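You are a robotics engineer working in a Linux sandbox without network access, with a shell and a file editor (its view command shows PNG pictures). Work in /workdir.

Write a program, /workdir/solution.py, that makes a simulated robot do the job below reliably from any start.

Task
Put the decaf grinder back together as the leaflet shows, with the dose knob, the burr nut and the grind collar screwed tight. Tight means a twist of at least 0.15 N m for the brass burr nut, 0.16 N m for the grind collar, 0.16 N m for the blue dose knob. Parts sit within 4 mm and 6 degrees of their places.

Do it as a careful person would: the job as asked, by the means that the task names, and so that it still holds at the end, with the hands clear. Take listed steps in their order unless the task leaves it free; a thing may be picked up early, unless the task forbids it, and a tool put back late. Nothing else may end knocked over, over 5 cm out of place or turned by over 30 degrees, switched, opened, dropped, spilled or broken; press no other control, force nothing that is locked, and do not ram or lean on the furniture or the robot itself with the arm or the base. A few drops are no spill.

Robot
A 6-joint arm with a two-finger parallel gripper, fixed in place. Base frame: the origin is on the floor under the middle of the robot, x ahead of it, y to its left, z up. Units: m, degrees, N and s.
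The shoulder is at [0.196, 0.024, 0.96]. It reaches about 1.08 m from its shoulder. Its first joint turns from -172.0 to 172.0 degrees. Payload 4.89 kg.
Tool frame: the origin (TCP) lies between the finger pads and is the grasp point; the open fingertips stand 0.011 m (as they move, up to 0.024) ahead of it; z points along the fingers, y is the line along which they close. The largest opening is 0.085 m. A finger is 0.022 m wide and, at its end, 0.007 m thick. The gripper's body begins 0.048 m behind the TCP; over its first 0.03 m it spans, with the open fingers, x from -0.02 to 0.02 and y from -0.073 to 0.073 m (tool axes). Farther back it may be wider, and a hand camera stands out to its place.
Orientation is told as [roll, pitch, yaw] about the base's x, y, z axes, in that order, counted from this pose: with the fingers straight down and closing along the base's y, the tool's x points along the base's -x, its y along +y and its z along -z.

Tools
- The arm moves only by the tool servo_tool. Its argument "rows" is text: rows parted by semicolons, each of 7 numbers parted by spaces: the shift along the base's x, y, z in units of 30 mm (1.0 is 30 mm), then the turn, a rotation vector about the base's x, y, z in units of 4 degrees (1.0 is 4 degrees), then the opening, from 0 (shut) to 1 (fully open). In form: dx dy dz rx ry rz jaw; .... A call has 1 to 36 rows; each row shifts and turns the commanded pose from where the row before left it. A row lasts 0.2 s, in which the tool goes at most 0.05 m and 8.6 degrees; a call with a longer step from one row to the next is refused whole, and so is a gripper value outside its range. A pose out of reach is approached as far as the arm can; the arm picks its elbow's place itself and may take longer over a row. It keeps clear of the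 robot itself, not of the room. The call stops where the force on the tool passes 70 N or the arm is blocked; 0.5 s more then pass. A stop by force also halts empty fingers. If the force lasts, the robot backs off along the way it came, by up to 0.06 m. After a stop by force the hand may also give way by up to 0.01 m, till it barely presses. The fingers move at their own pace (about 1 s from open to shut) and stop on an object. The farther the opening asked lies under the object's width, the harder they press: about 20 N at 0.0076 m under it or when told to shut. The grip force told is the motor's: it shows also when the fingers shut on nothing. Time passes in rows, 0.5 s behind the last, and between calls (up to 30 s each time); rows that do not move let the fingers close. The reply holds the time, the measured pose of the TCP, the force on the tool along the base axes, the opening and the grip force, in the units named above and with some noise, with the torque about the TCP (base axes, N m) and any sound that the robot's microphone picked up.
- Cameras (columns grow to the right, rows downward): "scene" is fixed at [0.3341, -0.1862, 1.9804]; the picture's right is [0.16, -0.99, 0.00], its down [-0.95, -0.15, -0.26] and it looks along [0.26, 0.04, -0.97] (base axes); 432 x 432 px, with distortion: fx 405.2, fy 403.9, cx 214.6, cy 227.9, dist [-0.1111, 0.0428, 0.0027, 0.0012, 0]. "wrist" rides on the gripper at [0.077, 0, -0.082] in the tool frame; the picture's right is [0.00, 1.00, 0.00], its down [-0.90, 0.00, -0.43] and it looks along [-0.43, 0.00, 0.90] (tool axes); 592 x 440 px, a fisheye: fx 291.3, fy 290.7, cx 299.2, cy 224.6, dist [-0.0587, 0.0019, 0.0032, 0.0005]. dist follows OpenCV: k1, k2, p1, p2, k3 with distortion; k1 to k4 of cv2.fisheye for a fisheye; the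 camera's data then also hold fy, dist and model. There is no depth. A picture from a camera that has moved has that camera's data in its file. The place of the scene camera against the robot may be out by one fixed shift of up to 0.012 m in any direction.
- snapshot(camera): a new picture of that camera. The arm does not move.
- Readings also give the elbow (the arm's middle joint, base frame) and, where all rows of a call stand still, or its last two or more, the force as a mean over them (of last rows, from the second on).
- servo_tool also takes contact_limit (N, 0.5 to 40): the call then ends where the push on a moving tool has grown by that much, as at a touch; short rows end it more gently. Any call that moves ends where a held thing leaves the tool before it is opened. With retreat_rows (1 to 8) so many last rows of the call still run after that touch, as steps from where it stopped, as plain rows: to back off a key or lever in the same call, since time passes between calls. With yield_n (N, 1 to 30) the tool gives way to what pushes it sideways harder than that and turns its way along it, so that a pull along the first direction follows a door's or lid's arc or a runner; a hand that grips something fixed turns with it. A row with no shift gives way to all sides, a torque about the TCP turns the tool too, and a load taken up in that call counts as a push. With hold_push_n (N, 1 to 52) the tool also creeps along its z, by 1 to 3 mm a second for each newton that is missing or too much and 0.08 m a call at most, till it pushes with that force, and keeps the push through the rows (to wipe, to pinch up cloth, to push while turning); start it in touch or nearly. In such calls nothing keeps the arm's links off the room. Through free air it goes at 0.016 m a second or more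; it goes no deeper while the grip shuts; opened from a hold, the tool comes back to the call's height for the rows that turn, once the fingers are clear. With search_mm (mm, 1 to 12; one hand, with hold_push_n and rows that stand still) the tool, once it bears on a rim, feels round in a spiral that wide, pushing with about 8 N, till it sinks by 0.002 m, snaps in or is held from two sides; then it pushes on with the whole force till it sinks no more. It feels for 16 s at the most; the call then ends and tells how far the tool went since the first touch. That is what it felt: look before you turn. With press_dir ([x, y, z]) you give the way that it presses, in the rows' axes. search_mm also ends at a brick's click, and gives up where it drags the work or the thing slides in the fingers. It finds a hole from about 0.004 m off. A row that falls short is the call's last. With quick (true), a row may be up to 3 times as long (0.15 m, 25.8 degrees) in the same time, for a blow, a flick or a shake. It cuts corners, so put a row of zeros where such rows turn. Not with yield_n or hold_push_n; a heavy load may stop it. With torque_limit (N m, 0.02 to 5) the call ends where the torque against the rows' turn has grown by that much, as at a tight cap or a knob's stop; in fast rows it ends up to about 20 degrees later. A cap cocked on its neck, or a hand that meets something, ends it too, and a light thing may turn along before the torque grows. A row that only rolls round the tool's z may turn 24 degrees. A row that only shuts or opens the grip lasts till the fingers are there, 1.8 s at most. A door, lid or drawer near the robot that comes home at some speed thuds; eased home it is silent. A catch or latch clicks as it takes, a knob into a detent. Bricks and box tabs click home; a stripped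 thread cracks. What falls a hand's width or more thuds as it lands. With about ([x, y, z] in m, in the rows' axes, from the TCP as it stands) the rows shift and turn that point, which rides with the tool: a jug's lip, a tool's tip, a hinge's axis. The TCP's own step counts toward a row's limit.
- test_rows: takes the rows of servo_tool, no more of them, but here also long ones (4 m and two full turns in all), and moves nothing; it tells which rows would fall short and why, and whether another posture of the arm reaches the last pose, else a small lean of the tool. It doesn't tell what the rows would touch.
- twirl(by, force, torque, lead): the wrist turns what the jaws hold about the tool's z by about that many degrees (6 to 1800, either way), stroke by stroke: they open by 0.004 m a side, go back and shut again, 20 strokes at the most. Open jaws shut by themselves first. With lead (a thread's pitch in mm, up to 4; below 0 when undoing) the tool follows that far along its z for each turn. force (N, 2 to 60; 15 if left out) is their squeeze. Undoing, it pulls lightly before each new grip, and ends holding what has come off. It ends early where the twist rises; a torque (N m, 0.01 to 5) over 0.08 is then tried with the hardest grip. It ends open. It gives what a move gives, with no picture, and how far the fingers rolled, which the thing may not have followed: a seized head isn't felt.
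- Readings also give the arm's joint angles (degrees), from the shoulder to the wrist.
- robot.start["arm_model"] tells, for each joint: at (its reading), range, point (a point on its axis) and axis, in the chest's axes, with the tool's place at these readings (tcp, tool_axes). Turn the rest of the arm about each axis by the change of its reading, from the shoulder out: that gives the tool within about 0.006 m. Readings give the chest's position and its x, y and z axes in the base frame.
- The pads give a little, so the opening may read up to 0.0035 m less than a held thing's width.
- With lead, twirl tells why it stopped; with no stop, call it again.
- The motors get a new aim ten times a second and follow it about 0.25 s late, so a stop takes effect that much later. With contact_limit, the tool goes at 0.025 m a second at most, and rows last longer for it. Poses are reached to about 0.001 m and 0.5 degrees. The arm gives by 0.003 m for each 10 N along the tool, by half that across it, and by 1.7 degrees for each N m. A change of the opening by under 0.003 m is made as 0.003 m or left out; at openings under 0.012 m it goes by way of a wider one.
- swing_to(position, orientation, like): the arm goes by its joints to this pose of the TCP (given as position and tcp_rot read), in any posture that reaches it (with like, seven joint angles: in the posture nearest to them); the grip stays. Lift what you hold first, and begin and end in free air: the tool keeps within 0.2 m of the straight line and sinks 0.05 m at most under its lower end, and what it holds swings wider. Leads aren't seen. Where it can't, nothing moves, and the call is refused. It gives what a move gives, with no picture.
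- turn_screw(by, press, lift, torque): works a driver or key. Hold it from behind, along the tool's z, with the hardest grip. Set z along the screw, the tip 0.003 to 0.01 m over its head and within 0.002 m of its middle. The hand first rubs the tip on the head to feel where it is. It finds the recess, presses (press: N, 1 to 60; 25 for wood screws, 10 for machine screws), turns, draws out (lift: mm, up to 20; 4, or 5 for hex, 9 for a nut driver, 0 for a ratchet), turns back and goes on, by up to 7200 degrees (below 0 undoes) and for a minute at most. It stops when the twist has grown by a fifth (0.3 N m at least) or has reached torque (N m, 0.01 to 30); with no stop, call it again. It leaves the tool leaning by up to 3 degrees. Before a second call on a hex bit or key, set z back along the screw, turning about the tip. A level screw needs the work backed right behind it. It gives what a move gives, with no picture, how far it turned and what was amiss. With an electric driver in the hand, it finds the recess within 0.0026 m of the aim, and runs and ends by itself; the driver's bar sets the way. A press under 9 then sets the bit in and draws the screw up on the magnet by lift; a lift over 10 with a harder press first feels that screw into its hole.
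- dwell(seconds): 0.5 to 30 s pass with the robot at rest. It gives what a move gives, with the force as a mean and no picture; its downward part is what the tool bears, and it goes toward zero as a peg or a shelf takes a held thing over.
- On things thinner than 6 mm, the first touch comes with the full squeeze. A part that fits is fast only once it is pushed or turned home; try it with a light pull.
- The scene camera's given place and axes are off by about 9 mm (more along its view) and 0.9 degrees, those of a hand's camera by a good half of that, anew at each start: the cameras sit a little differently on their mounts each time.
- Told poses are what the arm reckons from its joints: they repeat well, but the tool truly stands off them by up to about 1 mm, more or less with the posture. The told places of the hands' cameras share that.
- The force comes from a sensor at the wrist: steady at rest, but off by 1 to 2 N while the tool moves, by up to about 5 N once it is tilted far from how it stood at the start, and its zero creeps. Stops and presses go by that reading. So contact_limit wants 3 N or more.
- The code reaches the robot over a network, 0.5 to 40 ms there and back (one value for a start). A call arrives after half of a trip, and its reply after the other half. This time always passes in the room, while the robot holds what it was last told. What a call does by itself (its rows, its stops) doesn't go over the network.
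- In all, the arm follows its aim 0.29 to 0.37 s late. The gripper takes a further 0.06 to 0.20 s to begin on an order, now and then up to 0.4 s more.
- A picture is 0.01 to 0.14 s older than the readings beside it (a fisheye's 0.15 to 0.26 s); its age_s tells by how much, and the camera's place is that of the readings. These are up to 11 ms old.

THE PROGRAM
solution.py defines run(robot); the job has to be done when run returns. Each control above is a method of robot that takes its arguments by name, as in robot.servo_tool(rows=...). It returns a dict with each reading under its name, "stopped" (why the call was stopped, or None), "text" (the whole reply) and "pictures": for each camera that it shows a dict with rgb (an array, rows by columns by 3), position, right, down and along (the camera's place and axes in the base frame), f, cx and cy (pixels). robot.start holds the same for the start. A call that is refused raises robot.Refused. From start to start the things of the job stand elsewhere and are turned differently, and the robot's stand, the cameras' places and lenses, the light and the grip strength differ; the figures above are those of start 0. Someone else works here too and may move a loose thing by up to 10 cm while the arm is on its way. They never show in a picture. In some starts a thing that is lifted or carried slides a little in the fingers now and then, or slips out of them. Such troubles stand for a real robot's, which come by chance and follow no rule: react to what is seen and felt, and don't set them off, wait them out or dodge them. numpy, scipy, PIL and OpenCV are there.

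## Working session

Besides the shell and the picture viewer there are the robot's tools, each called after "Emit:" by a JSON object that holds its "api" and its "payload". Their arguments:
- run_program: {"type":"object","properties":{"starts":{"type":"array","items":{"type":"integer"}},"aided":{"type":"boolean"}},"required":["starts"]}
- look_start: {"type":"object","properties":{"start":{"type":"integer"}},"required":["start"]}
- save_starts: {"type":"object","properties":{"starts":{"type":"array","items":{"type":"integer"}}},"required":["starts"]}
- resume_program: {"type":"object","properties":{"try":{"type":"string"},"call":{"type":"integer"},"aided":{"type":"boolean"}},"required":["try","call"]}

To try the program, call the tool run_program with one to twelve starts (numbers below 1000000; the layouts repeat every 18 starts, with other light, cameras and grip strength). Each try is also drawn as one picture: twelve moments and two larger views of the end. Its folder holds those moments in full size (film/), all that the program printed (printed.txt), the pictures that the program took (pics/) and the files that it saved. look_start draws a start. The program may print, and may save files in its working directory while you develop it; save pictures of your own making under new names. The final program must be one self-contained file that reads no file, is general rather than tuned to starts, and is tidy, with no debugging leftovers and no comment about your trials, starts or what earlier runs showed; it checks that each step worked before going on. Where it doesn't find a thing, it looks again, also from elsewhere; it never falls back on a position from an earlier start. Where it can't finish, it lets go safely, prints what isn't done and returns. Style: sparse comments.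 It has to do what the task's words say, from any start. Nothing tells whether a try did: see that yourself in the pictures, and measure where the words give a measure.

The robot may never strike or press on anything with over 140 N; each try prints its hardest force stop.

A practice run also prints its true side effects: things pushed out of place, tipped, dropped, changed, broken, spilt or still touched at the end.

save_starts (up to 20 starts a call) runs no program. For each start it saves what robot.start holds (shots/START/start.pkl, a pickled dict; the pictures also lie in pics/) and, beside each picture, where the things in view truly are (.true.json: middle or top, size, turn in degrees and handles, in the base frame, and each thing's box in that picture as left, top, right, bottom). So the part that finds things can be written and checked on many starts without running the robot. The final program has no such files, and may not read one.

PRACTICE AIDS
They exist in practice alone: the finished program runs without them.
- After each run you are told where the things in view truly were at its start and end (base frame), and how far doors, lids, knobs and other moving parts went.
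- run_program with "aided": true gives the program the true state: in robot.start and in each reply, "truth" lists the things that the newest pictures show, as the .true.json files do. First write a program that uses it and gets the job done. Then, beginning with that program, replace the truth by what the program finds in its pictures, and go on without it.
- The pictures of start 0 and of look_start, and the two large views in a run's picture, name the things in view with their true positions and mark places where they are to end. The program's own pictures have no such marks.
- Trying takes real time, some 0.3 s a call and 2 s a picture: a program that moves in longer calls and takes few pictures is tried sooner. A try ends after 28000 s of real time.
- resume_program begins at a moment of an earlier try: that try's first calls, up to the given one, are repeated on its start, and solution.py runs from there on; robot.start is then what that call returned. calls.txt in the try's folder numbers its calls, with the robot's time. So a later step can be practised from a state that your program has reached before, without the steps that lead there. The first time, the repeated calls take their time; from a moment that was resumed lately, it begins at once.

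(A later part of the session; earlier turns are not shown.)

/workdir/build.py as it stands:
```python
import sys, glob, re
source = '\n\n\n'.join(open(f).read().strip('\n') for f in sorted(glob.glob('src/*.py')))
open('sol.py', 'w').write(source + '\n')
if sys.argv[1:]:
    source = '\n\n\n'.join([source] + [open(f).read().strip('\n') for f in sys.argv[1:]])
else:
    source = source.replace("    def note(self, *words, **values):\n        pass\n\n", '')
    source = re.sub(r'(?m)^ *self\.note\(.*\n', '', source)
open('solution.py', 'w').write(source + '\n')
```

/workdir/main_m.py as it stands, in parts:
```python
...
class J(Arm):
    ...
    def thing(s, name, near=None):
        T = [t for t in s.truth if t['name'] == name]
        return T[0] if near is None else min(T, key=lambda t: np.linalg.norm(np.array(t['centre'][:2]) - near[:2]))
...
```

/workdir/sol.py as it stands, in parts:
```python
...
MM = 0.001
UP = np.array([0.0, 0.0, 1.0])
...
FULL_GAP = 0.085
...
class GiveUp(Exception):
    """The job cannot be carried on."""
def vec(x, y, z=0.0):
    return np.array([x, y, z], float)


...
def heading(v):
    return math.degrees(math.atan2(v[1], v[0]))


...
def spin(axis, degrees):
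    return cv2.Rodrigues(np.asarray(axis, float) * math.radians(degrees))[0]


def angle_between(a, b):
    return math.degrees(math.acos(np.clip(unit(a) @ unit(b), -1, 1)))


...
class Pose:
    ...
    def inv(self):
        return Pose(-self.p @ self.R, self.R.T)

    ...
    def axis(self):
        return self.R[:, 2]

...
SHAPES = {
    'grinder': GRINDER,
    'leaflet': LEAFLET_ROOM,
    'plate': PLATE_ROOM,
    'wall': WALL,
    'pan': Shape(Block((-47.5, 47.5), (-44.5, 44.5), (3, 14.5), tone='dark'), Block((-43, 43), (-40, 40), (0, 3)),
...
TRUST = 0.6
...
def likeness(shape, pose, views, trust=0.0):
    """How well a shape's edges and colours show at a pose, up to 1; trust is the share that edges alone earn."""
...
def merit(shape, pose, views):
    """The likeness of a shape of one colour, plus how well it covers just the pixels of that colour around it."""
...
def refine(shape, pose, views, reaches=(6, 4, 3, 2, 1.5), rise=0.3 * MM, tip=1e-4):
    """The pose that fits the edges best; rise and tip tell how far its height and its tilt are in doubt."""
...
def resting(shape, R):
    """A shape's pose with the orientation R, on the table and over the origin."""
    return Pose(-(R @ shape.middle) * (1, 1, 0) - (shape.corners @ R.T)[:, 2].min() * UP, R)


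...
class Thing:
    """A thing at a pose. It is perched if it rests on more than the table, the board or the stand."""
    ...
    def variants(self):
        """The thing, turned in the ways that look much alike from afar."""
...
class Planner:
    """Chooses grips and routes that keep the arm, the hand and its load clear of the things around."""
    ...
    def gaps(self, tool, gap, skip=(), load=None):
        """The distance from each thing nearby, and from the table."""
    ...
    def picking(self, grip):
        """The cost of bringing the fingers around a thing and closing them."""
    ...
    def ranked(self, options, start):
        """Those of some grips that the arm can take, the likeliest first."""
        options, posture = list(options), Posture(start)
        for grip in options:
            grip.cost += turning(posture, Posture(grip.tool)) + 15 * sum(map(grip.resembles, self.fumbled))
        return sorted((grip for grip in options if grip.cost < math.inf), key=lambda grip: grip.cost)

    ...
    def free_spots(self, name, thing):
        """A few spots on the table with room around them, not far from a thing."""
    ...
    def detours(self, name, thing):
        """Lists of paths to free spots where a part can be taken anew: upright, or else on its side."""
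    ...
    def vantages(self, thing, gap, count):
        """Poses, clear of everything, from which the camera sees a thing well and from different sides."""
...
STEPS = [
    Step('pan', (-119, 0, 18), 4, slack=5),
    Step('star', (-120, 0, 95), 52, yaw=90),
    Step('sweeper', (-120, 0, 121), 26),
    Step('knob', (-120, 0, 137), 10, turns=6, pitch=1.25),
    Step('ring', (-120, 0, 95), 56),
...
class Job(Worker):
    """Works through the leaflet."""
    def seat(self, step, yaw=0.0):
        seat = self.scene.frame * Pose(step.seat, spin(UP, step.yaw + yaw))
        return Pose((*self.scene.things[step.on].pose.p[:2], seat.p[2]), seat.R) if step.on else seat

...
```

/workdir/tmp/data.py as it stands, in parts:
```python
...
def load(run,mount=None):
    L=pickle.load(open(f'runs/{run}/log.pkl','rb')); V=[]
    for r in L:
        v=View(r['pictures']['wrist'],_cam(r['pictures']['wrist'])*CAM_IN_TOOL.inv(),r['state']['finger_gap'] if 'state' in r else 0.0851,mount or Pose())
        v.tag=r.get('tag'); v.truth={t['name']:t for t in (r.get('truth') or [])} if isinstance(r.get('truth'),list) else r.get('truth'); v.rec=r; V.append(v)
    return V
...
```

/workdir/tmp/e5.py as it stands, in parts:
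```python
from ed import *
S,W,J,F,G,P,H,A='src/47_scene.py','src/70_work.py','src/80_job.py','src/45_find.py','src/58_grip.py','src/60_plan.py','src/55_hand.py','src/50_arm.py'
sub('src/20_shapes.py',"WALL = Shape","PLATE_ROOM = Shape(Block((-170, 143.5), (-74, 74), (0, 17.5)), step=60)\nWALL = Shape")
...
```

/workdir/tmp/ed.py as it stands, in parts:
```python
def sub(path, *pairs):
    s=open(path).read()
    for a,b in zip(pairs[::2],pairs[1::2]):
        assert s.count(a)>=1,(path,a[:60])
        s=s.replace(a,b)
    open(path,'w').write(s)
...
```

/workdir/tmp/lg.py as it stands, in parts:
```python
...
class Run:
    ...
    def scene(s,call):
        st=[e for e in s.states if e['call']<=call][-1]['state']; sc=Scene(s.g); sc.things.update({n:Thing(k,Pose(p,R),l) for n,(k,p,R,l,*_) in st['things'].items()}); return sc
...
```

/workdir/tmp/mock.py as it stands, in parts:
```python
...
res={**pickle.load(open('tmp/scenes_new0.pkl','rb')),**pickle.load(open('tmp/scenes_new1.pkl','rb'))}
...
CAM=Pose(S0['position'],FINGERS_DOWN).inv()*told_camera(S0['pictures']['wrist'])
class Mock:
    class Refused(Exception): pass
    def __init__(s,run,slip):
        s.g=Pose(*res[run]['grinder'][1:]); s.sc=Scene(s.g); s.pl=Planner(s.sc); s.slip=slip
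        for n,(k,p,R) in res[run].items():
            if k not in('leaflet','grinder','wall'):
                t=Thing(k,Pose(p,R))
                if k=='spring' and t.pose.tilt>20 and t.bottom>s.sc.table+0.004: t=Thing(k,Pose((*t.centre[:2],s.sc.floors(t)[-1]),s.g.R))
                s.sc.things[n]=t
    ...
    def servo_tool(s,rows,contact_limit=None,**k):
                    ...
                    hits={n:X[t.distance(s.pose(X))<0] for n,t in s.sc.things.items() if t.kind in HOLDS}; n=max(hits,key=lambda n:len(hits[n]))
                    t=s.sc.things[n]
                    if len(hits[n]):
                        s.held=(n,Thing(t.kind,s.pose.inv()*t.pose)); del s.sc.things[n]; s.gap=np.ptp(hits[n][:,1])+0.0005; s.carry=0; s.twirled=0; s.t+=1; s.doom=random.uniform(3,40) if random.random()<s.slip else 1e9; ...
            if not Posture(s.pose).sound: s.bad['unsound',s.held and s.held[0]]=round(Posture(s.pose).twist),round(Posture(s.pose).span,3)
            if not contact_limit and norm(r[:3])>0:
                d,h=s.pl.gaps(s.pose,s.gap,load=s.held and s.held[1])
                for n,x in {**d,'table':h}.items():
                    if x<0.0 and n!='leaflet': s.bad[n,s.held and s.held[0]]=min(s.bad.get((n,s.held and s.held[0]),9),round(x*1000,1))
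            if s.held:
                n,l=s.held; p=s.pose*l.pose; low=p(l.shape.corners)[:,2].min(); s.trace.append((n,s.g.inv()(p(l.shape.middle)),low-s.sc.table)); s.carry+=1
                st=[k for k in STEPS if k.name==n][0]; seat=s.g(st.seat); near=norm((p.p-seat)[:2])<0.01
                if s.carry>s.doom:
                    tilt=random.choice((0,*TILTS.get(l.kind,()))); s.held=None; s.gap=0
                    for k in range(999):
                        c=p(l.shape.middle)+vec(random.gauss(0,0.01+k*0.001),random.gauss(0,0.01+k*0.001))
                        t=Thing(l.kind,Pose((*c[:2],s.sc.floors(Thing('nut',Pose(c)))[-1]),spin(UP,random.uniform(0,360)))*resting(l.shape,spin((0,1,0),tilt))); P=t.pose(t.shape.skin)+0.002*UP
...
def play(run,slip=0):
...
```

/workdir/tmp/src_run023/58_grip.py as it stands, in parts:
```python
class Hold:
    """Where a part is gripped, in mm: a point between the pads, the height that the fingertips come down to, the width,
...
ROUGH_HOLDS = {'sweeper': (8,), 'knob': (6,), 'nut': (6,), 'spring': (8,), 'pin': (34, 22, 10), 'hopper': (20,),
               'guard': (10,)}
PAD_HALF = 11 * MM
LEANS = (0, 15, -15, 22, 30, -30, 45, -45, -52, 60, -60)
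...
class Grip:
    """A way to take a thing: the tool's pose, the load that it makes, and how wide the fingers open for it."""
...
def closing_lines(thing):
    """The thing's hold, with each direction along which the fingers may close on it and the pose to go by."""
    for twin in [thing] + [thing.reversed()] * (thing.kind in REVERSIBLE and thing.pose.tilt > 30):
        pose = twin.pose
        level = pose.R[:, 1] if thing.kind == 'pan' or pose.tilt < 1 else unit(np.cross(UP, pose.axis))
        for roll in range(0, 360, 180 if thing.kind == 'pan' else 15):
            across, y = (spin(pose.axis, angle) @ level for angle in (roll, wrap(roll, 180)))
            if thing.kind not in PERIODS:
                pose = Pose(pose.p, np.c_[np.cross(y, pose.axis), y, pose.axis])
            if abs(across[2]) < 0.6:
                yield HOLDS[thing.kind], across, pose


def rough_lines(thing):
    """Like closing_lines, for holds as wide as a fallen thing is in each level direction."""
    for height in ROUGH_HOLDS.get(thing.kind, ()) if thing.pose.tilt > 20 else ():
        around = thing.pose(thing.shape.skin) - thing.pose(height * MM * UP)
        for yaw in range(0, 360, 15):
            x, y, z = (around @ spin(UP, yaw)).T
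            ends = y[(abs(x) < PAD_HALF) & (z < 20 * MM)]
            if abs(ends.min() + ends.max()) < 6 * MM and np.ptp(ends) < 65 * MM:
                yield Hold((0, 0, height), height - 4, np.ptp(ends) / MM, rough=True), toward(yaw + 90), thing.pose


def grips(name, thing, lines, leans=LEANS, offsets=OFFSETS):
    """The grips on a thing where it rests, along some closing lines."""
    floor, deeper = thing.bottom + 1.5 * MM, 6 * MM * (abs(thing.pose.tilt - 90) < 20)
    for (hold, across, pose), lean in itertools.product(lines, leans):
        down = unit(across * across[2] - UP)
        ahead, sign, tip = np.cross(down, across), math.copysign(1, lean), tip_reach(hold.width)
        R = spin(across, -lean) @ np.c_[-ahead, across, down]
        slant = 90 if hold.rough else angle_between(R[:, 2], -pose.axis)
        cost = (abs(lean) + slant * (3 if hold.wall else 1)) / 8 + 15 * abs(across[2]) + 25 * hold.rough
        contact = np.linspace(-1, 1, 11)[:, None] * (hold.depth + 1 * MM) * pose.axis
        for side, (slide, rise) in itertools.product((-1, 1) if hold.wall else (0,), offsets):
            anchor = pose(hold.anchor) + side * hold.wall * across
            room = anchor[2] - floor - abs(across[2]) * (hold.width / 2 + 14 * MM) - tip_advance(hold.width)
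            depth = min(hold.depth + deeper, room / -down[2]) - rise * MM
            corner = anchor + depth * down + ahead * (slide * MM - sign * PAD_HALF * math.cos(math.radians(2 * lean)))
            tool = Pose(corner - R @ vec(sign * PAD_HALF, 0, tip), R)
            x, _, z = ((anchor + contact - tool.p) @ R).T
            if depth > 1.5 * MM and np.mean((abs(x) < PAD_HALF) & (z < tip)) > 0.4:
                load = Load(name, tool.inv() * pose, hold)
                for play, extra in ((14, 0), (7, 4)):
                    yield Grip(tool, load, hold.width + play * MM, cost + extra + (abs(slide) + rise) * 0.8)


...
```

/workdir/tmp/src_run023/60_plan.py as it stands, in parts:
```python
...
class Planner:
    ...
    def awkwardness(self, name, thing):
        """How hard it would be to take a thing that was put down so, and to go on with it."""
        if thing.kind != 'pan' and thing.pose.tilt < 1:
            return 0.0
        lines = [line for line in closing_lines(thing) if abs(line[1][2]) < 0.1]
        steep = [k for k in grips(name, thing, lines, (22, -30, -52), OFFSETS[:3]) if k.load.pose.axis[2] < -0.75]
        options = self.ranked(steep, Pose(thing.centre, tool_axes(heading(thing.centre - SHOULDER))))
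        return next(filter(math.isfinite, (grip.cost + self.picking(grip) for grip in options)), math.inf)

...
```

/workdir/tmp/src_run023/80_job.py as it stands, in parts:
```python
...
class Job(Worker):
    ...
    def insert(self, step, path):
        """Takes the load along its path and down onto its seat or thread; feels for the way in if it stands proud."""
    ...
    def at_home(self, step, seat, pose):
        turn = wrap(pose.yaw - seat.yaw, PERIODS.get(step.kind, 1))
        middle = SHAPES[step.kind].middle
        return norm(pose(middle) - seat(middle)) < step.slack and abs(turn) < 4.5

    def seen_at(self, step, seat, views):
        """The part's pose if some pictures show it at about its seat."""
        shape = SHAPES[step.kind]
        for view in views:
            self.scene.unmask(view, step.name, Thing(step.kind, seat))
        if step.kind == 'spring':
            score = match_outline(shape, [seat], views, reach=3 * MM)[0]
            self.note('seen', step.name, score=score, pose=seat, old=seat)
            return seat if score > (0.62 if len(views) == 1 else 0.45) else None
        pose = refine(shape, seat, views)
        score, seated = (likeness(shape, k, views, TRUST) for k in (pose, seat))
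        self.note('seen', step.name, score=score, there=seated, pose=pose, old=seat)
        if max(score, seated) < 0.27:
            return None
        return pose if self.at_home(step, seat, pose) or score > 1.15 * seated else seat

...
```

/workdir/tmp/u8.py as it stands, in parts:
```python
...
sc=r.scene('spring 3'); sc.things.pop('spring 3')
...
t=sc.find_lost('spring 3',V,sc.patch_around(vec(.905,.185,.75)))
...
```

```bash
cd /workdir && python3 - <<'E'
import sys; sys.path.insert(0,'tmp')
from ed import *
sub('src/80_job.py',"""        pose = refine(shape, seat, views)
""","""        pose = refine(shape, seat, views)
        if step.kind == 'sweeper' and likeness(shape, pose, views, TRUST) < 0.5:
            level = [k.pose for k in Thing(step.kind, seat).variants() if abs(k.pose.axis[2]) > 0.9]
            pose = max([pose] + [refine(shape, k, views) for k in level], key=lambda k: merit(shape, k, views))
""","< step.slack and abs(turn) < 4.5","< step.slack and abs(turn) < 4.5 and pose.tilt < 120")
E
python3 build.py dev/log.py; tail -12 tmp/mock.py; cat dev/drop.py; cat tmp/g4.py | head -50
```

```text
    return m
def draw(m,run):
    im=np.full((760,1260,3),255,np.uint8); f=lambda p:(int(630-p[1]*1000),int(430-p[0]*1000))
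    for n,(k,p,R) in res[run].items():
        for so in SHAPES[k].solids: cv2.fillConvexPoly(im,cv2.convexHull(np.int32([f(q) for q in m.g.inv()(Pose(p,R)(so.hull))])),(200,200,200))
    for (n,p,h),(n2,q,h2) in zip(m.trace,m.trace[1:]):
        if n==n2: c=min(1,max(h,h2)/0.15); cv2.line(im,f(p),f(q),(0,int(200*(1-c)),int(255*c)),2)
        else: cv2.putText(im,n2,f(q),0,0.5,(255,0,0))
    return im
if __name__=='__main__':
    for i,run in enumerate(res):
        if any(run.endswith('t'+a) or a=='p%d'%(i%2) for a in sys.argv[2:]): random.seed(run+sys.argv[1]); play(run,float(sys.argv[1]))
# practice only: lets parts fall on purpose, to see where they land and whether they are recovered
import random
DROP = dict(armed=None, done=set(), job=None, rnd=None)
_insert = Job.insert
def insert(self, step, path):
    if DROP['rnd'] is None: DROP['rnd'] = random.Random(int(os.getcwd().split('start')[-1]))
    DROP['job'] = self
    DROP['armed'] = step if step.name not in DROP['done'] and DROP['rnd'].random() < DROP_SHARE else None
    DROP['done'].add(step.name)
    try: return _insert(self, step, path)
    finally: DROP['armed'] = None
Job.insert = insert
DROP_SHARE = 0.75
_send = Hand.send
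def send(self, rows, **options):
    step, job, rnd = DROP['armed'], DROP['job'], DROP['rnd']
    if not step or len(rows) < 8: return _send(self, rows, **options)
    DROP['armed'] = None
    P = job.scene.frame.inv()(job.held(job.load.shape.middle) + np.cumsum([r[:3] * 0.03 for r in rows], axis=0))
    near = [k for k, p in enumerate(P[:-3]) if k > 3 and -0.2 < p[0] < 0.17 and abs(p[1]) < 0.11]
    k = rnd.choice(near) - 2 if near and rnd.random() < 0.75 else rnd.randrange(2, min(len(rows) - 4, 22))
    jaws = [self.jaw] * k + [(job.grip_gap + 0.012) / FULL_GAP] * 3
    for i in range(0, k + 3, 36):
        self.reading = self.robot.servo_tool(rows='; '.join(' '.join(f'{v:.5f}' for v in (*r, j)) for r, j in zip(rows[i:i + 36], jaws[i:i + 36])))
        if self.reading['stopped']: break
    job.note('dropped', step.name, t=k * 0.2, pose=job.held)
    _send(self, [STILL])
    return 'dropped'
Hand.send = send
_fit2 = Job.fit
def fit(self, step):
    if step.on and step.on not in self.scene.things: return
    try: _fit2(self, step)
    except GiveUp as why:
        print('   FAILED', why); self.note('failed', step.name); self.load = None
        if step.name in self.scene.things and step.name in ('ring', 'hopper'): self.scene.things['lost ' + step.name] = self.scene.things.pop(step.name)
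Job.fit = fit
# synthetic: small parts that rolled against the grinder / lie on it -> plan chain
import sys,time,random; sys.path.insert(0,'tmp')
from mock import *
def plan(sc,name):
    job=Job.__new__(Job); job.scene=sc; pl=Planner(sc); step=[s for s in STEPS if s.name==name][0]; o=''
    for k in range(5):
        t=sc.things[name]; start=pl.vantages(t,0.03,1)[-1]
        def d(g): return f"(l{angle_between(g.tool.axis,-UP):.0f} s{math.degrees(math.asin(abs(g.tool.R[2,1]))):.0f} w{g.load.hold.width*1000:.0f} c{g.cost:.0f}+{g.strain:.0f})"
        c=pl.plan_fitting(name,job.paths(step),start,bool(step.turns))
        if c: return o+'direct'+d(c[0])
        c=pl.plan_detour(name,start)
        if not c:
            c=pl.plan_rake(name,start)
            if not c: return o+f'NONE nb {sc.neighbours(name,0.07)}'
            G=sc.frame.inv(); c,c.shift,c.press=*c,1
            o+=f'nudge(ax{np.round(G.R@c.tool.axis,1)} y{np.round(G.R@c.tool.R[:,1],1)} by{np.round(G.R@c.shift*1000)[:2]} {"drag" if c.press else "push"} c{c.cost:.0f}) '; sc.things[name]=Thing(t.kind,t.pose.moved(c.shift*(0.5 if c.press and t.pose.tilt>20 else 0.9))); continue
        T=Thing(t.kind,c[1][-1]); o+=f'to{T.pose.tilt:.0f}+{(T.bottom-sc.table)*1000:.0f}'+d(c[0])+' '; sc.things[name]=Thing(t.kind,lifted(T.pose,sc.table-T.bottom))
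        return o
    return o+'LOOP'
def case(kind,mode,i):
    random.seed(f'{kind}{mode}{i}')
    run=random.choice(list(res)); m=Mock(run,0); sc=m.sc; job=Job.__new__(Job); job.scene=sc
    for s in STEPS:
        if s.kind==kind: break
        sc.things[s.name]=Thing(s.kind,job.seat(s),False)
    name=s.name; old=sc.things.pop(name); sh=SHAPES[kind]; tilt=random.choice(TILTS.get(kind,(0,))*2+(0,)*(kind!='pin'))
    def room(t): P=t.pose(sh.skin)+0.001*UP; return min(sc.distances(P,np.zeros(len(P)),['leaflet']).values(),default=1)
    for k in range(9999):
        way=Pose(R=spin(UP,random.gauss(0,25)+random.choice((0,180)) if mode=='edge' and random.random()<0.6 else random.uniform(0,360)))*resting(sh,spin((0,1,0),tilt))
        side=random.choice((1,1,-1)); x=random.uniform(-0.16,0.08)
        if mode=='edge':
            y=0.074+random.choice((0.0002,random.uniform(0,0.01)))-(way(sh.corners)[:,1]*side).min(); t=Thing(kind,sc.frame*Pose((x,side*y,0))*way)
        else:
            y=random.uniform(0.03,0.072); z=0.0325 if -0.165<x<-0.073 and y<0.043 else 0.018
            t=Thing(kind,sc.frame*Pose((x,side*y,z))*way)
        if room(t)>0.0001: break
    sc.things[name]=t; return sc,name,t,run
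if __name__=='__main__':
  for kind in sys.argv[1].split(','):
    for mode in sys.argv[2].split(','):
      for i in range(int(sys.argv[3])):
        sc,name,t,run=case(kind,mode,i); t0=time.time()
        try: r=plan(sc,name)
        except Trouble as e: r=str(e)
        G=sc.frame.inv()
        print(i,kind,mode,np.round(G(t.centre)*1000).astype(int),round(t.pose.tilt),round(heading(G.R@t.pose.axis)),r,f'{time.time()-t0:.0f}s',flush=True)
```

```bash
cd /workdir && cat > tmp/a6.py <<'E'
import sys; sys.path.insert(0,'tmp')
import mock; from mock import *
kind=sys.argv[1]; tilt=float(sys.argv[2])
del sol.STEPS[[s.kind for s in STEPS].index(kind)+1:]
_pd=Planner.plan_detour
def pd(self,name,start):
    c=_pd(self,name,start); t=self.scene.things[name]
    print('   detour',name,round(t.pose.tilt),c and (round(c[1][-1].tilt),'lean',round(angle_between(c[0].tool.axis,-UP)),'w',round(c[0].load.hold.width*1000),round(c[0].cost))); return c
Planner.plan_detour=pd
for run in list(res)[::4]:
    k,p,R=res[run][kind]; P=Pose(p,R)*resting(SHAPES[kind],spin((0,1,0),tilt)); res[run][kind]=(k,P.p,P.R)
    play(run,0)
E
python3 tmp/a6.py sweeper 180
```

```text
   detour sweeper 180 None
sweeper: it cannot be gripped where it seems to be
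   detour sweeper 180 None
sweeper: it cannot be gripped where it seems to be
   detour sweeper 180 None
sweeper: it cannot be gripped where it seems to be
   detour sweeper 180 None
sweeper: it cannot be gripped where it seems to be
   detour sweeper 180 None
sweeper: it cannot be gripped where it seems to be
   detour sweeper 180 None
sweeper: it cannot be gripped where it seems to be
   detour sweeper 180 None
sweeper: it cannot be gripped where it seems to be
   detour sweeper 180 None
sweeper: it cannot be gripped where it seems to be
   detour sweeper 180 None
sweeper: it cannot be gripped where it seems to be
   detour sweeper 180 None
sweeper: it cannot be gripped where it seems to be
Stopped: the sweeper could not be fitted. Not done: sweeper.
runs/010_start0 cpu 119 sim 223 pics 73 picks 2 {('ring', 'pan'): np.float64(-1.3)} 
   detour sweeper 180 None
sweeper: it cannot be gripped where it seems to be
   detour sweeper 180 None
sweeper: it cannot be gripped where it seems to be
   detour sweeper 180 None
sweeper: it cannot be gripped where it seems to be
   detour sweeper 180 None
sweeper: it cannot be gripped where it seems to be
   detour sweeper 180 None
sweeper: it cannot be gripped where it seems to be
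   detour sweeper 180 None
sweeper: it cannot be gripped where it seems to be
   detour sweeper 180 None
sweeper: it cannot be gripped where it seems to be
   detour sweeper 180 None
sweeper: it cannot be gripped where it seems to be
   detour sweeper 180 None
sweeper: it cannot be gripped where it seems to be
   detour sweeper 180 None
sweeper: it cannot be gripped where it seems to be
Stopped: the sweeper could not be fitted. Not done: sweeper.
runs/011_start20 cpu 93 sim 222 pics 73 picks 2 {} 
   detour sweeper 180 None
sweeper: it cannot be gripped where it seems to be
   detour sweeper 180 None
sweeper: it cannot be gripped where it seems to be
   detour sweeper 180 None
sweeper: it cannot be gripped where it seems to be
   detour sweeper 180 None
sweeper: it cannot be gripped where it seems to be
   detour sweeper 180 None
sweeper: it cannot be gripped where it seems to be
   detour sweeper 180 None
sweeper: it cannot be gripped where it seems to be
   detour sweeper 180 None
sweeper: it cannot be gripped where it seems to be
   detour sweeper 180 None
sweeper: it cannot be gripped where it seems to be
   detour sweeper 180 None
sweeper: it cannot be gripped where it seems to be
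   detour sweeper 180 None
sweeper: it cannot be gripped where it seems to be
Stopped: the sweeper could not be fitted. Not done: sweeper.
runs/012_start38 cpu 96 sim 226 pics 73 picks 2 {} 
   detour sweeper 180 None
sweeper: it cannot be gripped where it seems to be
   detour sweeper 180 None
sweeper: it cannot be gripped where it seems to be
   detour sweeper 180 None
sweeper: it cannot be gripped where it seems to be
   detour sweeper 180 None
sweeper: it cannot be gripped where it seems to be
   detour sweeper 180 None
sweeper: it cannot be gripped where it seems to be
   detour sweeper 180 None
sweeper: it cannot be gripped where it seems to be
   detour sweeper 180 None
sweeper: it cannot be gripped where it seems to be
   detour sweeper 180 None
sweeper: it cannot be gripped where it seems to be
   detour sweeper 180 None
sweeper: it cannot be gripped where it seems to be
   detour sweeper 180 None
sweeper: it cannot be gripped where it seems to be
Stopped: the sweeper could not be fitted. Not done: sweeper.
runs/010_start1 cpu 117 sim 221 pics 73 picks 2 {} 
   detour sweeper 180 None
Stopped: the sweeper was not found. Not done: sweeper.
runs/011_start22 cpu 20 sim 141 pics 38 picks 3 {('ring', 'pan'): np.float64(-1.3), ('table', 'sweeper'): np.float64(-2.0)} 
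   detour sweeper 180 None
Stopped: the sweeper was not found. Not done: sweeper.
runs/012_start40 cpu 18 sim 140 pics 38 picks 3 {('ring', 'pan'): np.float64(-1.2), ('table', 'sweeper'): np.float64(-2.0)} 
```

```bash
cd /workdir && python3 - <<'E'
import sys; sys.path.insert(0,'tmp')
from ed import *
sub('src/58_grip.py',"PAD_HALF = 11 * MM","SWEEPER_ENDS = Hold((0, 0, 1.3), -6, 72.4, rough=True)\nPAD_HALF = 11 * MM",
"""    for height in ROUGH_HOLDS""","""    if thing.kind == 'sweeper' and thing.pose.tilt > 45 and abs(thing.pose.R[2, 1]) < 0.6:
        yield from ((SWEEPER_ENDS, side * thing.pose.R[:, 1], thing.pose) for side in (1, -1))
    for height in ROUGH_HOLDS""",
"""                    yield Grip(tool, load, hold.width + play * MM, cost + extra + (abs(slide) + rise) * 0.8)""",
"""                    opening = min(hold.width + play * MM, FULL_GAP)
                    yield Grip(tool, load, opening, cost + extra + (abs(slide) + rise) * 0.8)""")
E
python3 build.py dev/log.py; timeout 500 python3 tmp/a6.py sweeper 180 | head -40
```

```text
   detour sweeper 180 None
sweeper: it cannot be gripped where it seems to be
   detour sweeper 180 None
sweeper: it cannot be gripped where it seems to be
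   detour sweeper 180 None
sweeper: it cannot be gripped where it seems to be
   detour sweeper 180 None
sweeper: it cannot be gripped where it seems to be
   detour sweeper 180 None
sweeper: it cannot be gripped where it seems to be
   detour sweeper 180 None
sweeper: it cannot be gripped where it seems to be
   detour sweeper 180 None
sweeper: it cannot be gripped where it seems to be
   detour sweeper 180 None
sweeper: it cannot be gripped where it seems to be
   detour sweeper 180 None
sweeper: it cannot be gripped where it seems to be
   detour sweeper 180 None
sweeper: it cannot be gripped where it seems to be
Stopped: the sweeper could not be fitted. Not done: sweeper.
runs/010_start0 cpu 122 sim 223 pics 73 picks 2 {('ring', 'pan'): np.float64(-1.3)} 
   detour sweeper 180 (90, 'lean', 45, 'w', 72, 42)
The grinder is assembled.
runs/011_start20 cpu 9 sim 138 pics 27 picks 4 {} 
   detour sweeper 180 (90, 'lean', 45, 'w', 72, 42)
The grinder is assembled.
runs/012_start38 cpu 9 sim 138 pics 27 picks 4 {} 
   detour sweeper 180 (90, 'lean', 45, 'w', 72, 42)
The grinder is assembled.
runs/010_start1 cpu 12 sim 140 pics 27 picks 4 {('hopper', 'sweeper'): np.float64(-23.1)} 
   detour sweeper 180 None
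Stopped: the sweeper was not found. Not done: sweeper.
runs/011_start22 cpu 19 sim 141 pics 38 picks 3 {('ring', 'pan'): np.float64(-1.3), ('table', 'sweeper'): np.float64(-2.0)} 
   detour sweeper 180 None
Stopped: the sweeper was not found. Not done: sweeper.
runs/012_start40 cpu 19 sim 140 pics 38 picks 3 {('ring', 'pan'): np.float64(-1.2), ('table', 'sweeper'): np.float64(-2.0)} 
```

```bash
cd /workdir && python3 - <<'E'
import sys; sys.path.insert(0,'tmp')
from ed import *
sub('src/60_plan.py',"if thing.kind != 'pan' and thing.pose.tilt < 1:","if thing.kind != 'pan' and not 1 < thing.pose.tilt < 179:")
sub('tmp/mock.py',"                    if x<0.0 and n!='leaflet': s.bad","                    if x<0.0 and n!='leaflet' and LOUD: print('      hit',n,round(x*1000,1),np.round(s.g.inv()(s.pose.p)*1000),np.round(s.g.R.T@s.pose.axis,2),[f.name for f in traceback.extract_stack()[-7:-1]])\n                    if x<0.0 and n!='leaflet': s.bad","class Mock:","import os,traceback; LOUD=os.environ.get('LOUD')\nclass Mock:")
s=open('tmp/a6.py').read().replace("list(res)[::4]","[k for k in res if k.endswith(tuple(sys.argv[3:]))] or list(res)[::4]"); open('tmp/a6.py','w').write(s)
E
python3 build.py dev/log.py; LOUD=1 timeout 500 python3 tmp/a6.py sweeper 180 | head -60
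```

```text
      hit ring -1.2 [-204. -366.   92.] [ 0.07  0.32 -0.95] ['run', 'fit', 'insert', 'travel', 'move', 'send']
      hit ring -1.3 [-198. -360.   92.] [ 0.09  0.3  -0.95] ['run', 'fit', 'insert', 'travel', 'move', 'send']
      hit ring -1.1 [-197. -348.   93.] [ 0.11  0.28 -0.95] ['run', 'fit', 'insert', 'travel', 'move', 'send']
      hit ring -1.1 [-196. -335.   94.] [ 0.13  0.26 -0.96] ['run', 'fit', 'insert', 'travel', 'move', 'send']
      hit ring -1.3 [-199. -323.   96.] [ 0.15  0.24 -0.96] ['run', 'fit', 'insert', 'travel', 'move', 'send']
      hit ring -0.4 [-203. -310.   99.] [ 0.17  0.22 -0.96] ['run', 'fit', 'insert', 'travel', 'move', 'send']
   detour sweeper 180 (180, 'lean', 0, 'w', 22, 24)
sweeper: the fingers missed it
   detour sweeper 180 (180, 'lean', 0, 'w', 22, 24)
   detour sweeper 180 (90, 'lean', 45, 'w', 72, 42)
The grinder is assembled.
runs/010_start0 cpu 34 sim 176 pics 33 picks 6 {('ring', 'pan'): np.float64(-1.3)} 
   detour sweeper 180 (90, 'lean', 45, 'w', 72, 42)
The grinder is assembled.
runs/011_start20 cpu 10 sim 138 pics 27 picks 4 {} 
   detour sweeper 180 (90, 'lean', 45, 'w', 72, 42)
The grinder is assembled.
runs/012_start38 cpu 9 sim 138 pics 27 picks 4 {} 
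   detour sweeper 180 (90, 'lean', 45, 'w', 72, 42)
      hit hopper -22.4 [ -43. -270.   50.] [-0.68 -0.4  -0.62] ['run', 'fit', 'insert', 'travel', 'move', 'send']
      hit hopper -23.1 [ -43. -270.   74.] [-0.68 -0.4  -0.62] ['run', 'fit', 'insert', 'travel', 'move', 'send']
      hit hopper -10.5 [ -43. -270.   98.] [-0.68 -0.4  -0.62] ['run', 'fit', 'insert', 'travel', 'move', 'send']
The grinder is assembled.
runs/010_start1 cpu 11 sim 140 pics 27 picks 4 {('hopper', 'sweeper'): np.float64(-23.1)} 
      hit ring -0.6 [-198. -370.   99.] [ 0.09  0.3  -0.95] ['run', 'fit', 'insert', 'travel', 'move', 'send']
      hit ring -1.2 [-191. -358.  100.] [ 0.11  0.29 -0.95] ['run', 'fit', 'insert', 'travel', 'move', 'send']
      hit ring -1.2 [-194. -346.  100.] [ 0.13  0.27 -0.95] ['run', 'fit', 'insert', 'travel', 'move', 'send']
      hit ring -1.2 [-198. -334.  100.] [ 0.14  0.25 -0.96] ['run', 'fit', 'insert', 'travel', 'move', 'send']
      hit ring -1.3 [-201. -322.  101.] [ 0.16  0.23 -0.96] ['run', 'fit', 'insert', 'travel', 'move', 'send']
      hit ring -1.2 [-204. -310.  101.] [ 0.18  0.22 -0.96] ['run', 'fit', 'insert', 'travel', 'move', 'send']
   detour sweeper 180 (180, 'lean', 0, 'w', 22, 23)
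   detour sweeper 180 (90, 'lean', 45, 'w', 72, 43)
      hit ring -0.9 [-180. -215.   47.] [-0.84 -0.22 -0.5 ] ['run', 'fit', 'insert', 'travel', 'move', 'send']
The grinder is assembled.
runs/011_start22 cpu 25 sim 166 pics 31 picks 5 {('ring', 'pan'): np.float64(-1.3), ('ring', 'sweeper'): np.float64(-0.9)} 
      hit ring -0.3 [-198. -370.   99.] [ 0.09  0.3  -0.95] ['run', 'fit', 'insert', 'travel', 'move', 'send']
      hit ring -1.0 [-191. -358.   99.] [ 0.11  0.29 -0.95] ['run', 'fit', 'insert', 'travel', 'move', 'send']
      hit ring -1.0 [-194. -346.  100.] [ 0.13  0.27 -0.95] ['run', 'fit', 'insert', 'travel', 'move', 'send']
      hit ring -1.2 [-198. -334.  100.] [ 0.14  0.25 -0.96] ['run', 'fit', 'insert', 'travel', 'move', 'send']
      hit ring -0.9 [-201. -322.  101.] [ 0.16  0.23 -0.96] ['run', 'fit', 'insert', 'travel', 'move', 'send']
      hit ring -1.1 [-204. -309.  101.] [ 0.18  0.22 -0.96] ['run', 'fit', 'insert', 'travel', 'move', 'send']
   detour sweeper 180 (180, 'lean', 0, 'w', 22, 23)
sweeper: the fingers missed it
   detour sweeper 180 (180, 'lean', 0, 'w', 22, 23)
   detour sweeper 180 (180, 'lean', 0, 'w', 22, 23)
sweeper: the fingers missed it
   detour sweeper 180 (90, 'lean', 45, 'w', 72, 43)
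      hit ring -0.4 [-180. -215.   47.] [-0.84 -0.22 -0.5 ] ['run', 'fit', 'insert', 'travel', 'move', 'send']
The grinder is assembled.
runs/012_start40 cpu 46 sim 195 pics 35 picks 7 {('ring', 'pan'): np.float64(-1.2), ('ring', 'sweeper'): np.float64(-0.4)} 
```

```bash
cd /workdir && (python3 tmp/mock.py 0.15 p0 > tmp/m0.txt 2>&1 & python3 tmp/mock.py 0.15 p1 > tmp/m1.txt 2>&1; wait); cat tmp/m0.txt tmp/m1.txt | grep -v "slipped out\|mock slip" | cut -c1-220; grep -c "mock slip" tmp/m?.txt
```

```text
Still running in the background as job /tmp/bash_jobs.1000/33f1e6013c09 (pid 32468).
```

```bash
cd /workdir && cat /tmp/bash_jobs.1000/33f1e6013c09/stdout | grep -v "^The grinder is assembled"; grep -c "assembled" tmp/m?.txt
```

```text
runs/010_start0 cpu 39 sim 1032 pics 132 picks 22 {} ('guard', 108.5, [6.0, -269.0, 15.0], {'hopper lid': 33, 'stand': 38})
pan: it cannot be gripped where it seems to be
pan: it cannot be gripped where it seems to be
pan: it cannot be gripped where it seems to be
pan: it cannot be gripped where it seems to be
pan: it cannot be gripped where it seems to be
pan: it cannot be gripped where it seems to be
pan: it cannot be gripped where it seems to be
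pan: it cannot be gripped where it seems to be
Stopped: the pan could not be fitted. Not done: pan, star, sweeper, knob, ring, doser lid, burr, nut, spring 1, spring 2, spring 3, carrier, collar, pin, hopper, guard, hopper lid.
runs/010_start3 cpu 128 sim 238 pics 84 picks 3 {} ('pin', 0, [-202.0, 209.0, 22.0], {'board': 6, 'spring 1': 9, 'pan': 5})
runs/011_start20 cpu 24 sim 887 pics 104 picks 18 {} ('pin', 0, [-252.0, 110.0, 22.0], {'board': 29})
runs/011_start27 cpu 26 sim 942 pics 120 picks 20 {} ('hopper', 0, [66.0, -104.0, 50.0], {'grinder': 8, 'plate': 8, 'stand': 10})
runs/012_start38 cpu 24 sim 892 pics 104 picks 18 {} ('carrier', 0, [29.0, 108.0, 27.0], {'grinder': 7, 'plate': 5})
runs/012_start47 cpu 29 sim 989 pics 124 picks 21 {} ('guard', 108.5, [-43.0, -217.0, 15.0], {})
runs/010_start1 cpu 50 sim 993 pics 124 picks 21 {('ring', None): np.float64(-1.1)} ('ring', 90, [88.0, -457.0, 47.0], {})
runs/010_start6 cpu 84 sim 1274 pics 190 picks 29 {} ('spring 3', 0, [-38.0, -107.0, 8.0], {'grinder': 27, 'plate': 27, 'stand': 47})
sweeper: the fingers missed it
runs/011_start22 cpu 196 sim 1105 pics 154 picks 28 {} ('pin', 0, [-119.0, 176.0, 22.0], {})
runs/011_start30 cpu 26 sim 900 pics 107 picks 18 {} ('burr', 0, [146.0, 193.0, 13.0], {})
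runs/012_start40 cpu 31 sim 996 pics 139 picks 22 {} ('pin', 0, [-134.0, 168.0, 22.0], {})
runs/012_start49 cpu 26 sim 930 pics 112 picks 19 {('hopper', 'star'): np.float64(-1.4)} ('star', 0, [-136.0, -195.0, 13.0], {'hopper': 16, 'ring': 13})
sweeper: the fingers missed it
sweeper: the fingers missed it
sweeper: the fingers missed it
sweeper: the fingers missed it
sweeper: the fingers missed it
sweeper: the fingers missed it
sweeper: the fingers missed it
sweeper: the fingers missed it
Stopped: the sweeper could not be fitted. Not done: sweeper, knob, ring, doser lid, burr, nut, spring 1, spring 2, spring 3, carrier, collar, pin, hopper, guard, hopper lid.
runs/010_start10 cpu 132 sim 355 pics 72 picks 14 {} ('sweeper', 180, [-205.0, -171.0, 8.0], {})
runs/010_start8 cpu 45 sim 996 pics 123 picks 21 {} ('carrier', 0, [23.0, 105.0, 27.0], {'grinder': 7, 'plate': 5})
runs/011_start23 cpu 42 sim 998 pics 128 picks 21 {('unsound', None): (-20, 0.81)} ('guard', 108.5, [18.0, -212.0, 15.0], {'hopper lid': 46, 'stand': 48})
runs/011_start31 cpu 29 sim 904 pics 107 picks 18 {('hopper', 'star'): np.float64(-1.3)} ('doser lid', 0, [-187.0, -126.0, 14.0], {'grinder': 6, 'plate': 6, 'hopper': 19, 'pan': 37})
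runs/012_start41 cpu 27 sim 983 pics 131 picks 21 {} ('hopper', 0, [107.0, -106.0, 50.0], {'grinder': 9, 'plate': 9, 'stand': 10})
runs/012_start51 cpu 28 sim 911 pics 107 picks 18 {} ('spring 2', 0, [-13.0, 110.0, 8.0], {'grinder': 30, 'plate': 30, 'carrier': 8})
runs/010_start12 cpu 25 sim 941 pics 120 picks 20 {} ('guard', 90, [-5.0, -255.0, 19.0], {'stand': 24})
sweeper: it cannot be gripped where it seems to be
runs/010_start9 cpu 180 sim 1224 pics 187 picks 33 {} ('spring 3', 0, [-25.0, -111.0, 8.0], {'grinder': 32, 'plate': 32})
runs/011_start26 cpu 25 sim 922 pics 108 picks 19 {} ('hopper lid', 0, [262.0, -325.0, 14.0], {})
runs/011_start32 cpu 28 sim 941 pics 120 picks 20 {} ('knob', 0, [-185.0, 148.0, 14.0], {'board': 2})
runs/012_start43 cpu 36 sim 941 pics 116 picks 20 {} ('pin', 90, [-111.0, 136.0, 7.0], {'grinder': 42, 'plate': 42, 'board': 4})
runs/012_start52 cpu 31 sim 963 pics 120 picks 20 {} ('star', 0, [-255.0, 35.0, 13.0], {'grinder': 47, 'plate': 47, 'knob': 24, 'pin': 14, 'pan': 43})
tmp/m0.txt:35
tmp/m1.txt:30
tmp/m0.txt:11
tmp/m1.txt:11
```

```bash
cd /workdir && cat > tmp/a7.py <<'E'
import sys; sys.path.insert(0,'tmp')
import mock; from mock import *
G=lambda sc,p:np.round(sc.frame.inv()(p)*1000).astype(int).tolist()
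for nm in ('plan_detour','plan_fitting'):
    def wrapf(f,nm=nm):
        def g(self,name,*a,**k):
            c=f(self,name,*a,**k); t=self.scene.things[name]
            if name==sys.argv[3]: print('   ',nm,name,G(self.scene,t.centre),round(t.pose.tilt),round(heading(t.pose.R[:,1])-self.scene.frame.yaw),c and ('->',G(self.scene,c[1][-1].p),round(c[1][-1].tilt),'lean',round(angle_between(c[0].tool.axis,-UP)),'w',round(c[0].load.hold.width*1000),round(c[0].cost),'arm angle',round(angle_between(c[0].tool.R[:,1],t.pose.R[:,1]))))
            return c
        return g
    setattr(Planner,nm,wrapf(getattr(Planner,nm)))
_fit=Job.fit
def fit(self,step):
    _fit(self,step)
    if step.name==sys.argv[3]: raise GiveUp('OK')
Job.fit=fit
for run in res:
    if run.endswith('t'+sys.argv[2]): random.seed(run+sys.argv[1]); play(run,float(sys.argv[1]))
E
(python3 tmp/a7.py 0.15 10 sweeper > tmp/m0.txt & python3 tmp/a7.py 0.15 3 pan > tmp/m1.txt & python3 tmp/a7.py 0.15 9 sweeper > tmp/m2.txt; wait); for f in 0 1 2; do head -22 tmp/m$f.txt | cut -c1-170; echo; done
```

```text
   mock slip pan 0
pan: it slipped out of the fingers
    plan_fitting sweeper [-189, -149, 8] 0 152 ('->', [-120, 0, 121], 0, 'lean', 0, 'w', 22, 0, 'arm angle', 90)
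   mock slip sweeper 90
sweeper: it slipped out of the fingers
    plan_fitting sweeper [-183, -114, 11] 90 139 None
    plan_detour sweeper [-183, -114, 11] 90 139 ('->', [-198, -173, 11], 90, 'lean', 0, 'w', 22, 17, 'arm angle', 0)
   mock slip sweeper 180
sweeper: it slipped out of the fingers
    plan_fitting sweeper [-205, -171, 8] 180 93 None
    plan_detour sweeper [-205, -171, 8] 180 93 ('->', [-200, -320, 15], 180, 'lean', 0, 'w', 22, 23, 'arm angle', 30)
sweeper: the fingers missed it
    plan_fitting sweeper [-205, -171, 8] 180 93 None
    plan_detour sweeper [-205, -171, 8] 180 93 ('->', [-200, -320, 15], 180, 'lean', 0, 'w', 22, 23, 'arm angle', 42)
sweeper: the fingers missed it
    plan_fitting sweeper [-205, -171, 8] 180 93 None
    plan_detour sweeper [-205, -171, 8] 180 93 ('->', [-200, -320, 15], 180, 'lean', 0, 'w', 22, 23, 'arm angle', 31)
sweeper: the fingers missed it
    plan_fitting sweeper [-205, -171, 8] 180 93 None
    plan_detour sweeper [-205, -171, 8] 180 93 ('->', [-200, -320, 15], 180, 'lean', 0, 'w', 22, 23, 'arm angle', 43)
sweeper: the fingers missed it
    plan_fitting sweeper [-205, -171, 8] 180 93 None

    plan_fitting pan [-182, -288, 13] 0 -180 ('->', [-123, 0, 18], 0, 'lean', 22, 'w', 22, 9, 'arm angle', 0)
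   mock slip pan 0
pan: it slipped out of the fingers
    plan_fitting pan [-268, 191, 13] 0 -87 None
    plan_detour pan [-268, 191, 13] 0 -87 None
   mock slip pin 0
pan: it slipped out of the fingers
    plan_fitting pan [-268, 191, 13] 0 -87 None
    plan_detour pan [-268, 191, 13] 0 -87 None
    plan_fitting pan [-268, 191, 13] 0 -87 None
    plan_detour pan [-268, 191, 13] 0 -87 None
pan: it cannot be gripped where it seems to be
    plan_fitting pan [-268, 191, 13] 0 -87 None
    plan_detour pan [-268, 191, 13] 0 -87 None
pan: it cannot be gripped where it seems to be
    plan_fitting pan [-268, 191, 13] 0 -87 None
    plan_detour pan [-268, 191, 13] 0 -87 None
pan: it cannot be gripped where it seems to be
    plan_fitting pan [-268, 191, 13] 0 -87 None
    plan_detour pan [-268, 191, 13] 0 -87 None
pan: it cannot be gripped where it seems to be
    plan_fitting pan [-268, 191, 13] 0 -87 None

   mock slip star 0
star: it slipped out of the fingers
    plan_fitting sweeper [-179, -144, 8] 0 -178 ('->', [-120, 0, 121], 0, 'lean', 0, 'w', 22, 0, 'arm angle', 120)
   mock slip sweeper 180
sweeper: it slipped out of the fingers
    plan_fitting sweeper [-230, -35, 8] 180 139 None
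    plan_detour sweeper [-230, -35, 8] 180 139 ('->', [-200, -220, 15], 180, 'lean', 0, 'w', 22, 23, 'arm angle', 75)
    plan_fitting sweeper [-200, -220, 8] 180 120 None
    plan_detour sweeper [-200, -220, 8] 180 120 ('->', [-200, -220, 15], 180, 'lean', 0, 'w', 22, 23, 'arm angle', 64)
    plan_fitting sweeper [-200, -220, 8] 180 120 None
    plan_detour sweeper [-200, -220, 8] 180 120 ('->', [-200, -220, 15], 180, 'lean', 0, 'w', 22, 23, 'arm angle', 65)
    plan_fitting sweeper [-200, -220, 8] 180 120 None
    plan_detour sweeper [-200, -220, 8] 180 120 ('->', [-200, -220, 15], 180, 'lean', 0, 'w', 22, 23, 'arm angle', 61)
    plan_fitting sweeper [-200, -220, 8] 180 120 None
    plan_detour sweeper [-200, -220, 8] 180 120 ('->', [-200, -220, 15], 180, 'lean', 0, 'w', 22, 23, 'arm angle', 73)
    plan_fitting sweeper [-200, -220, 8] 180 120 None
    plan_detour sweeper [-200, -220, 8] 180 120 ('->', [-200, -220, 15], 180, 'lean', 0, 'w', 22, 23, 'arm angle', 58)
    plan_fitting sweeper [-200, -220, 8] 180 120 None
    plan_detour sweeper [-200, -220, 8] 180 120 ('->', [-200, -220, 15], 180, 'lean', 0, 'w', 22, 23, 'arm angle', 71)
    plan_fitting sweeper [-200, -220, 8] 180 120 None
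    plan_detour sweeper [-200, -220, 8] 180 120 ('->', [-200, -220, 15], 180, 'lean', 0, 'w', 22, 23, 'arm angle', 71)
sweeper: it cannot be gripped where it seems to be
```

```bash
cd /workdir && python3 - <<'E'
import sys; sys.path.insert(0,'tmp')
from ed import *
sub('src/58_grip.py',"            if abs(across[2]) < 0.6:","            if abs(across[2]) < 0.6 and pose.tilt < 135:",
"+ 15 * abs(across[2]) + 25 * hold.rough","+ 15 * abs(across[2])\n        cost += (23 + 100 * hold.width) * hold.rough")
E
python3 build.py dev/log.py; cat > tmp/a8.py <<'E'
import sys; sys.path.insert(0,'tmp')
from mock import *
def setup(run,kind,xy,tilt,yaw):
    m=Mock([k for k in res if k.endswith(run)][0],0); sc=m.sc; job=Job.__new__(Job); job.scene=sc
    for s in STEPS:
        if s.kind==kind: break
        sc.things[s.name]=Thing(s.kind,job.seat(s),False)
    sc.things[kind]=Thing(kind,sc.frame*Pose(vec(*xy)*MM,spin(UP,yaw-90))*resting(SHAPES[kind],spin((0,1,0),tilt))); return sc,Planner(sc),sc.things[kind]
G=lambda p:np.round(sc.frame.inv()(p)*1000).astype(int).tolist()
sc,pl,t=setup('t9','sweeper',(-200,-220),180,120); print(sc.frame.p,sc.frame.yaw,{n:G(k.centre)[:2] for n,k in sc.things.items() if k.loose})
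start=pl.vantages(t,0.03,1)[-1]; op=[g for g in pl.ranked(grips('sweeper',t,list(rough_lines(t))),start) if g.load.hold is SWEEPER_ENDS]
print(collections.Counter((round(angle_between(g.tool.axis,-UP)),math.isfinite(pl.picking(g))) for g in op))
print([G(p) for p in pl.free_spots('sweeper',t)])
for paths in pl.detours('sweeper',t): print(round(paths[0][1][0].tilt),sum(math.isfinite(c) for c,_ in paths))
sc,pl,t=setup('t3','pan',(-268,191),0,-87); print(sc.frame.p,t.centre,{n:G(k.centre)[:2] for n,k in sc.things.items() if k.loose})
start=pl.vantages(t,0.03,1)[-1]; op=pl.ranked(grips('pan',t,list(closing_lines(t))),start)
print(collections.Counter((round(angle_between(g.tool.axis,-UP)),math.isfinite(pl.picking(g))) for g in op)); print(pl.gaps(op[0].tool,op[0].opening,['pan']))
E
python3 tmp/a8.py
```

```text
[ 0.86998479 -0.05050443  0.73929361] 0.09265670445847254 {'doser lid': [-151, -469], 'collar': [22, 412], 'hopper lid': [234, -177], 'burr': [-190, 430], 'board': [-165, 190], 'ring': [-14, -295], 'hopper': [81, -171], 'carrier': [45, 195], 'knob': [-67, 269], 'nut': [-210, 44], 'guard': [-15, -441], 'pin': [-8, 273], 'sweeper': [-200, -220], 'stand': [79, -171], 'spring 1': [-171, 320], 'spring 2': [-232, 273], 'spring 3': [-255, -57]}
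Counter({(15, True): 40, (30, True): 24, (45, True): 24, (0, True): 20, (60, False): 18, (22, True): 16, (60, True): 6, (52, False): 4, (52, True): 4})
[[-200, -220, 0], [-200, -300, 0], [-120, -220, 0]]
0 72
0 72
0 72
90 42
90 42
90 24
180 72
180 72
180 72
[ 0.76980604 -0.04991186  0.73921793] [0.50183927 0.14113475 0.75221793] {'hopper lid': [176, -312], 'pan': [-268, 191], 'doser lid': [-180, -436], 'collar': [54, 300], 'burr': [-253, 12], 'board': [-163, 195], 'hopper': [46, -182], 'ring': [46, -488], 'carrier': [79, 161], 'star': [-124, -159], 'knob': [-233, 360], 'nut': [-46, 193], 'guard': [-56, -328], 'pin': [-221, 225], 'sweeper': [-199, -165], 'stand': [44, -180], 'spring 1': [-187, 224], 'spring 2': [-42, 263], 'spring 3': [-7, 133]}
Counter({(15, False): 24, (30, False): 24, (0, False): 12, (22, False): 12, (45, False): 12, (52, False): 12, (60, False): 12})
({'wall': 0.025, 'board': np.float64(0.01514290534110144), 'pin': np.float64(-0.0038487458022376177), 'spring 1': np.float64(0.01850833284217152)}, np.float64(0.010933936651583709))
```

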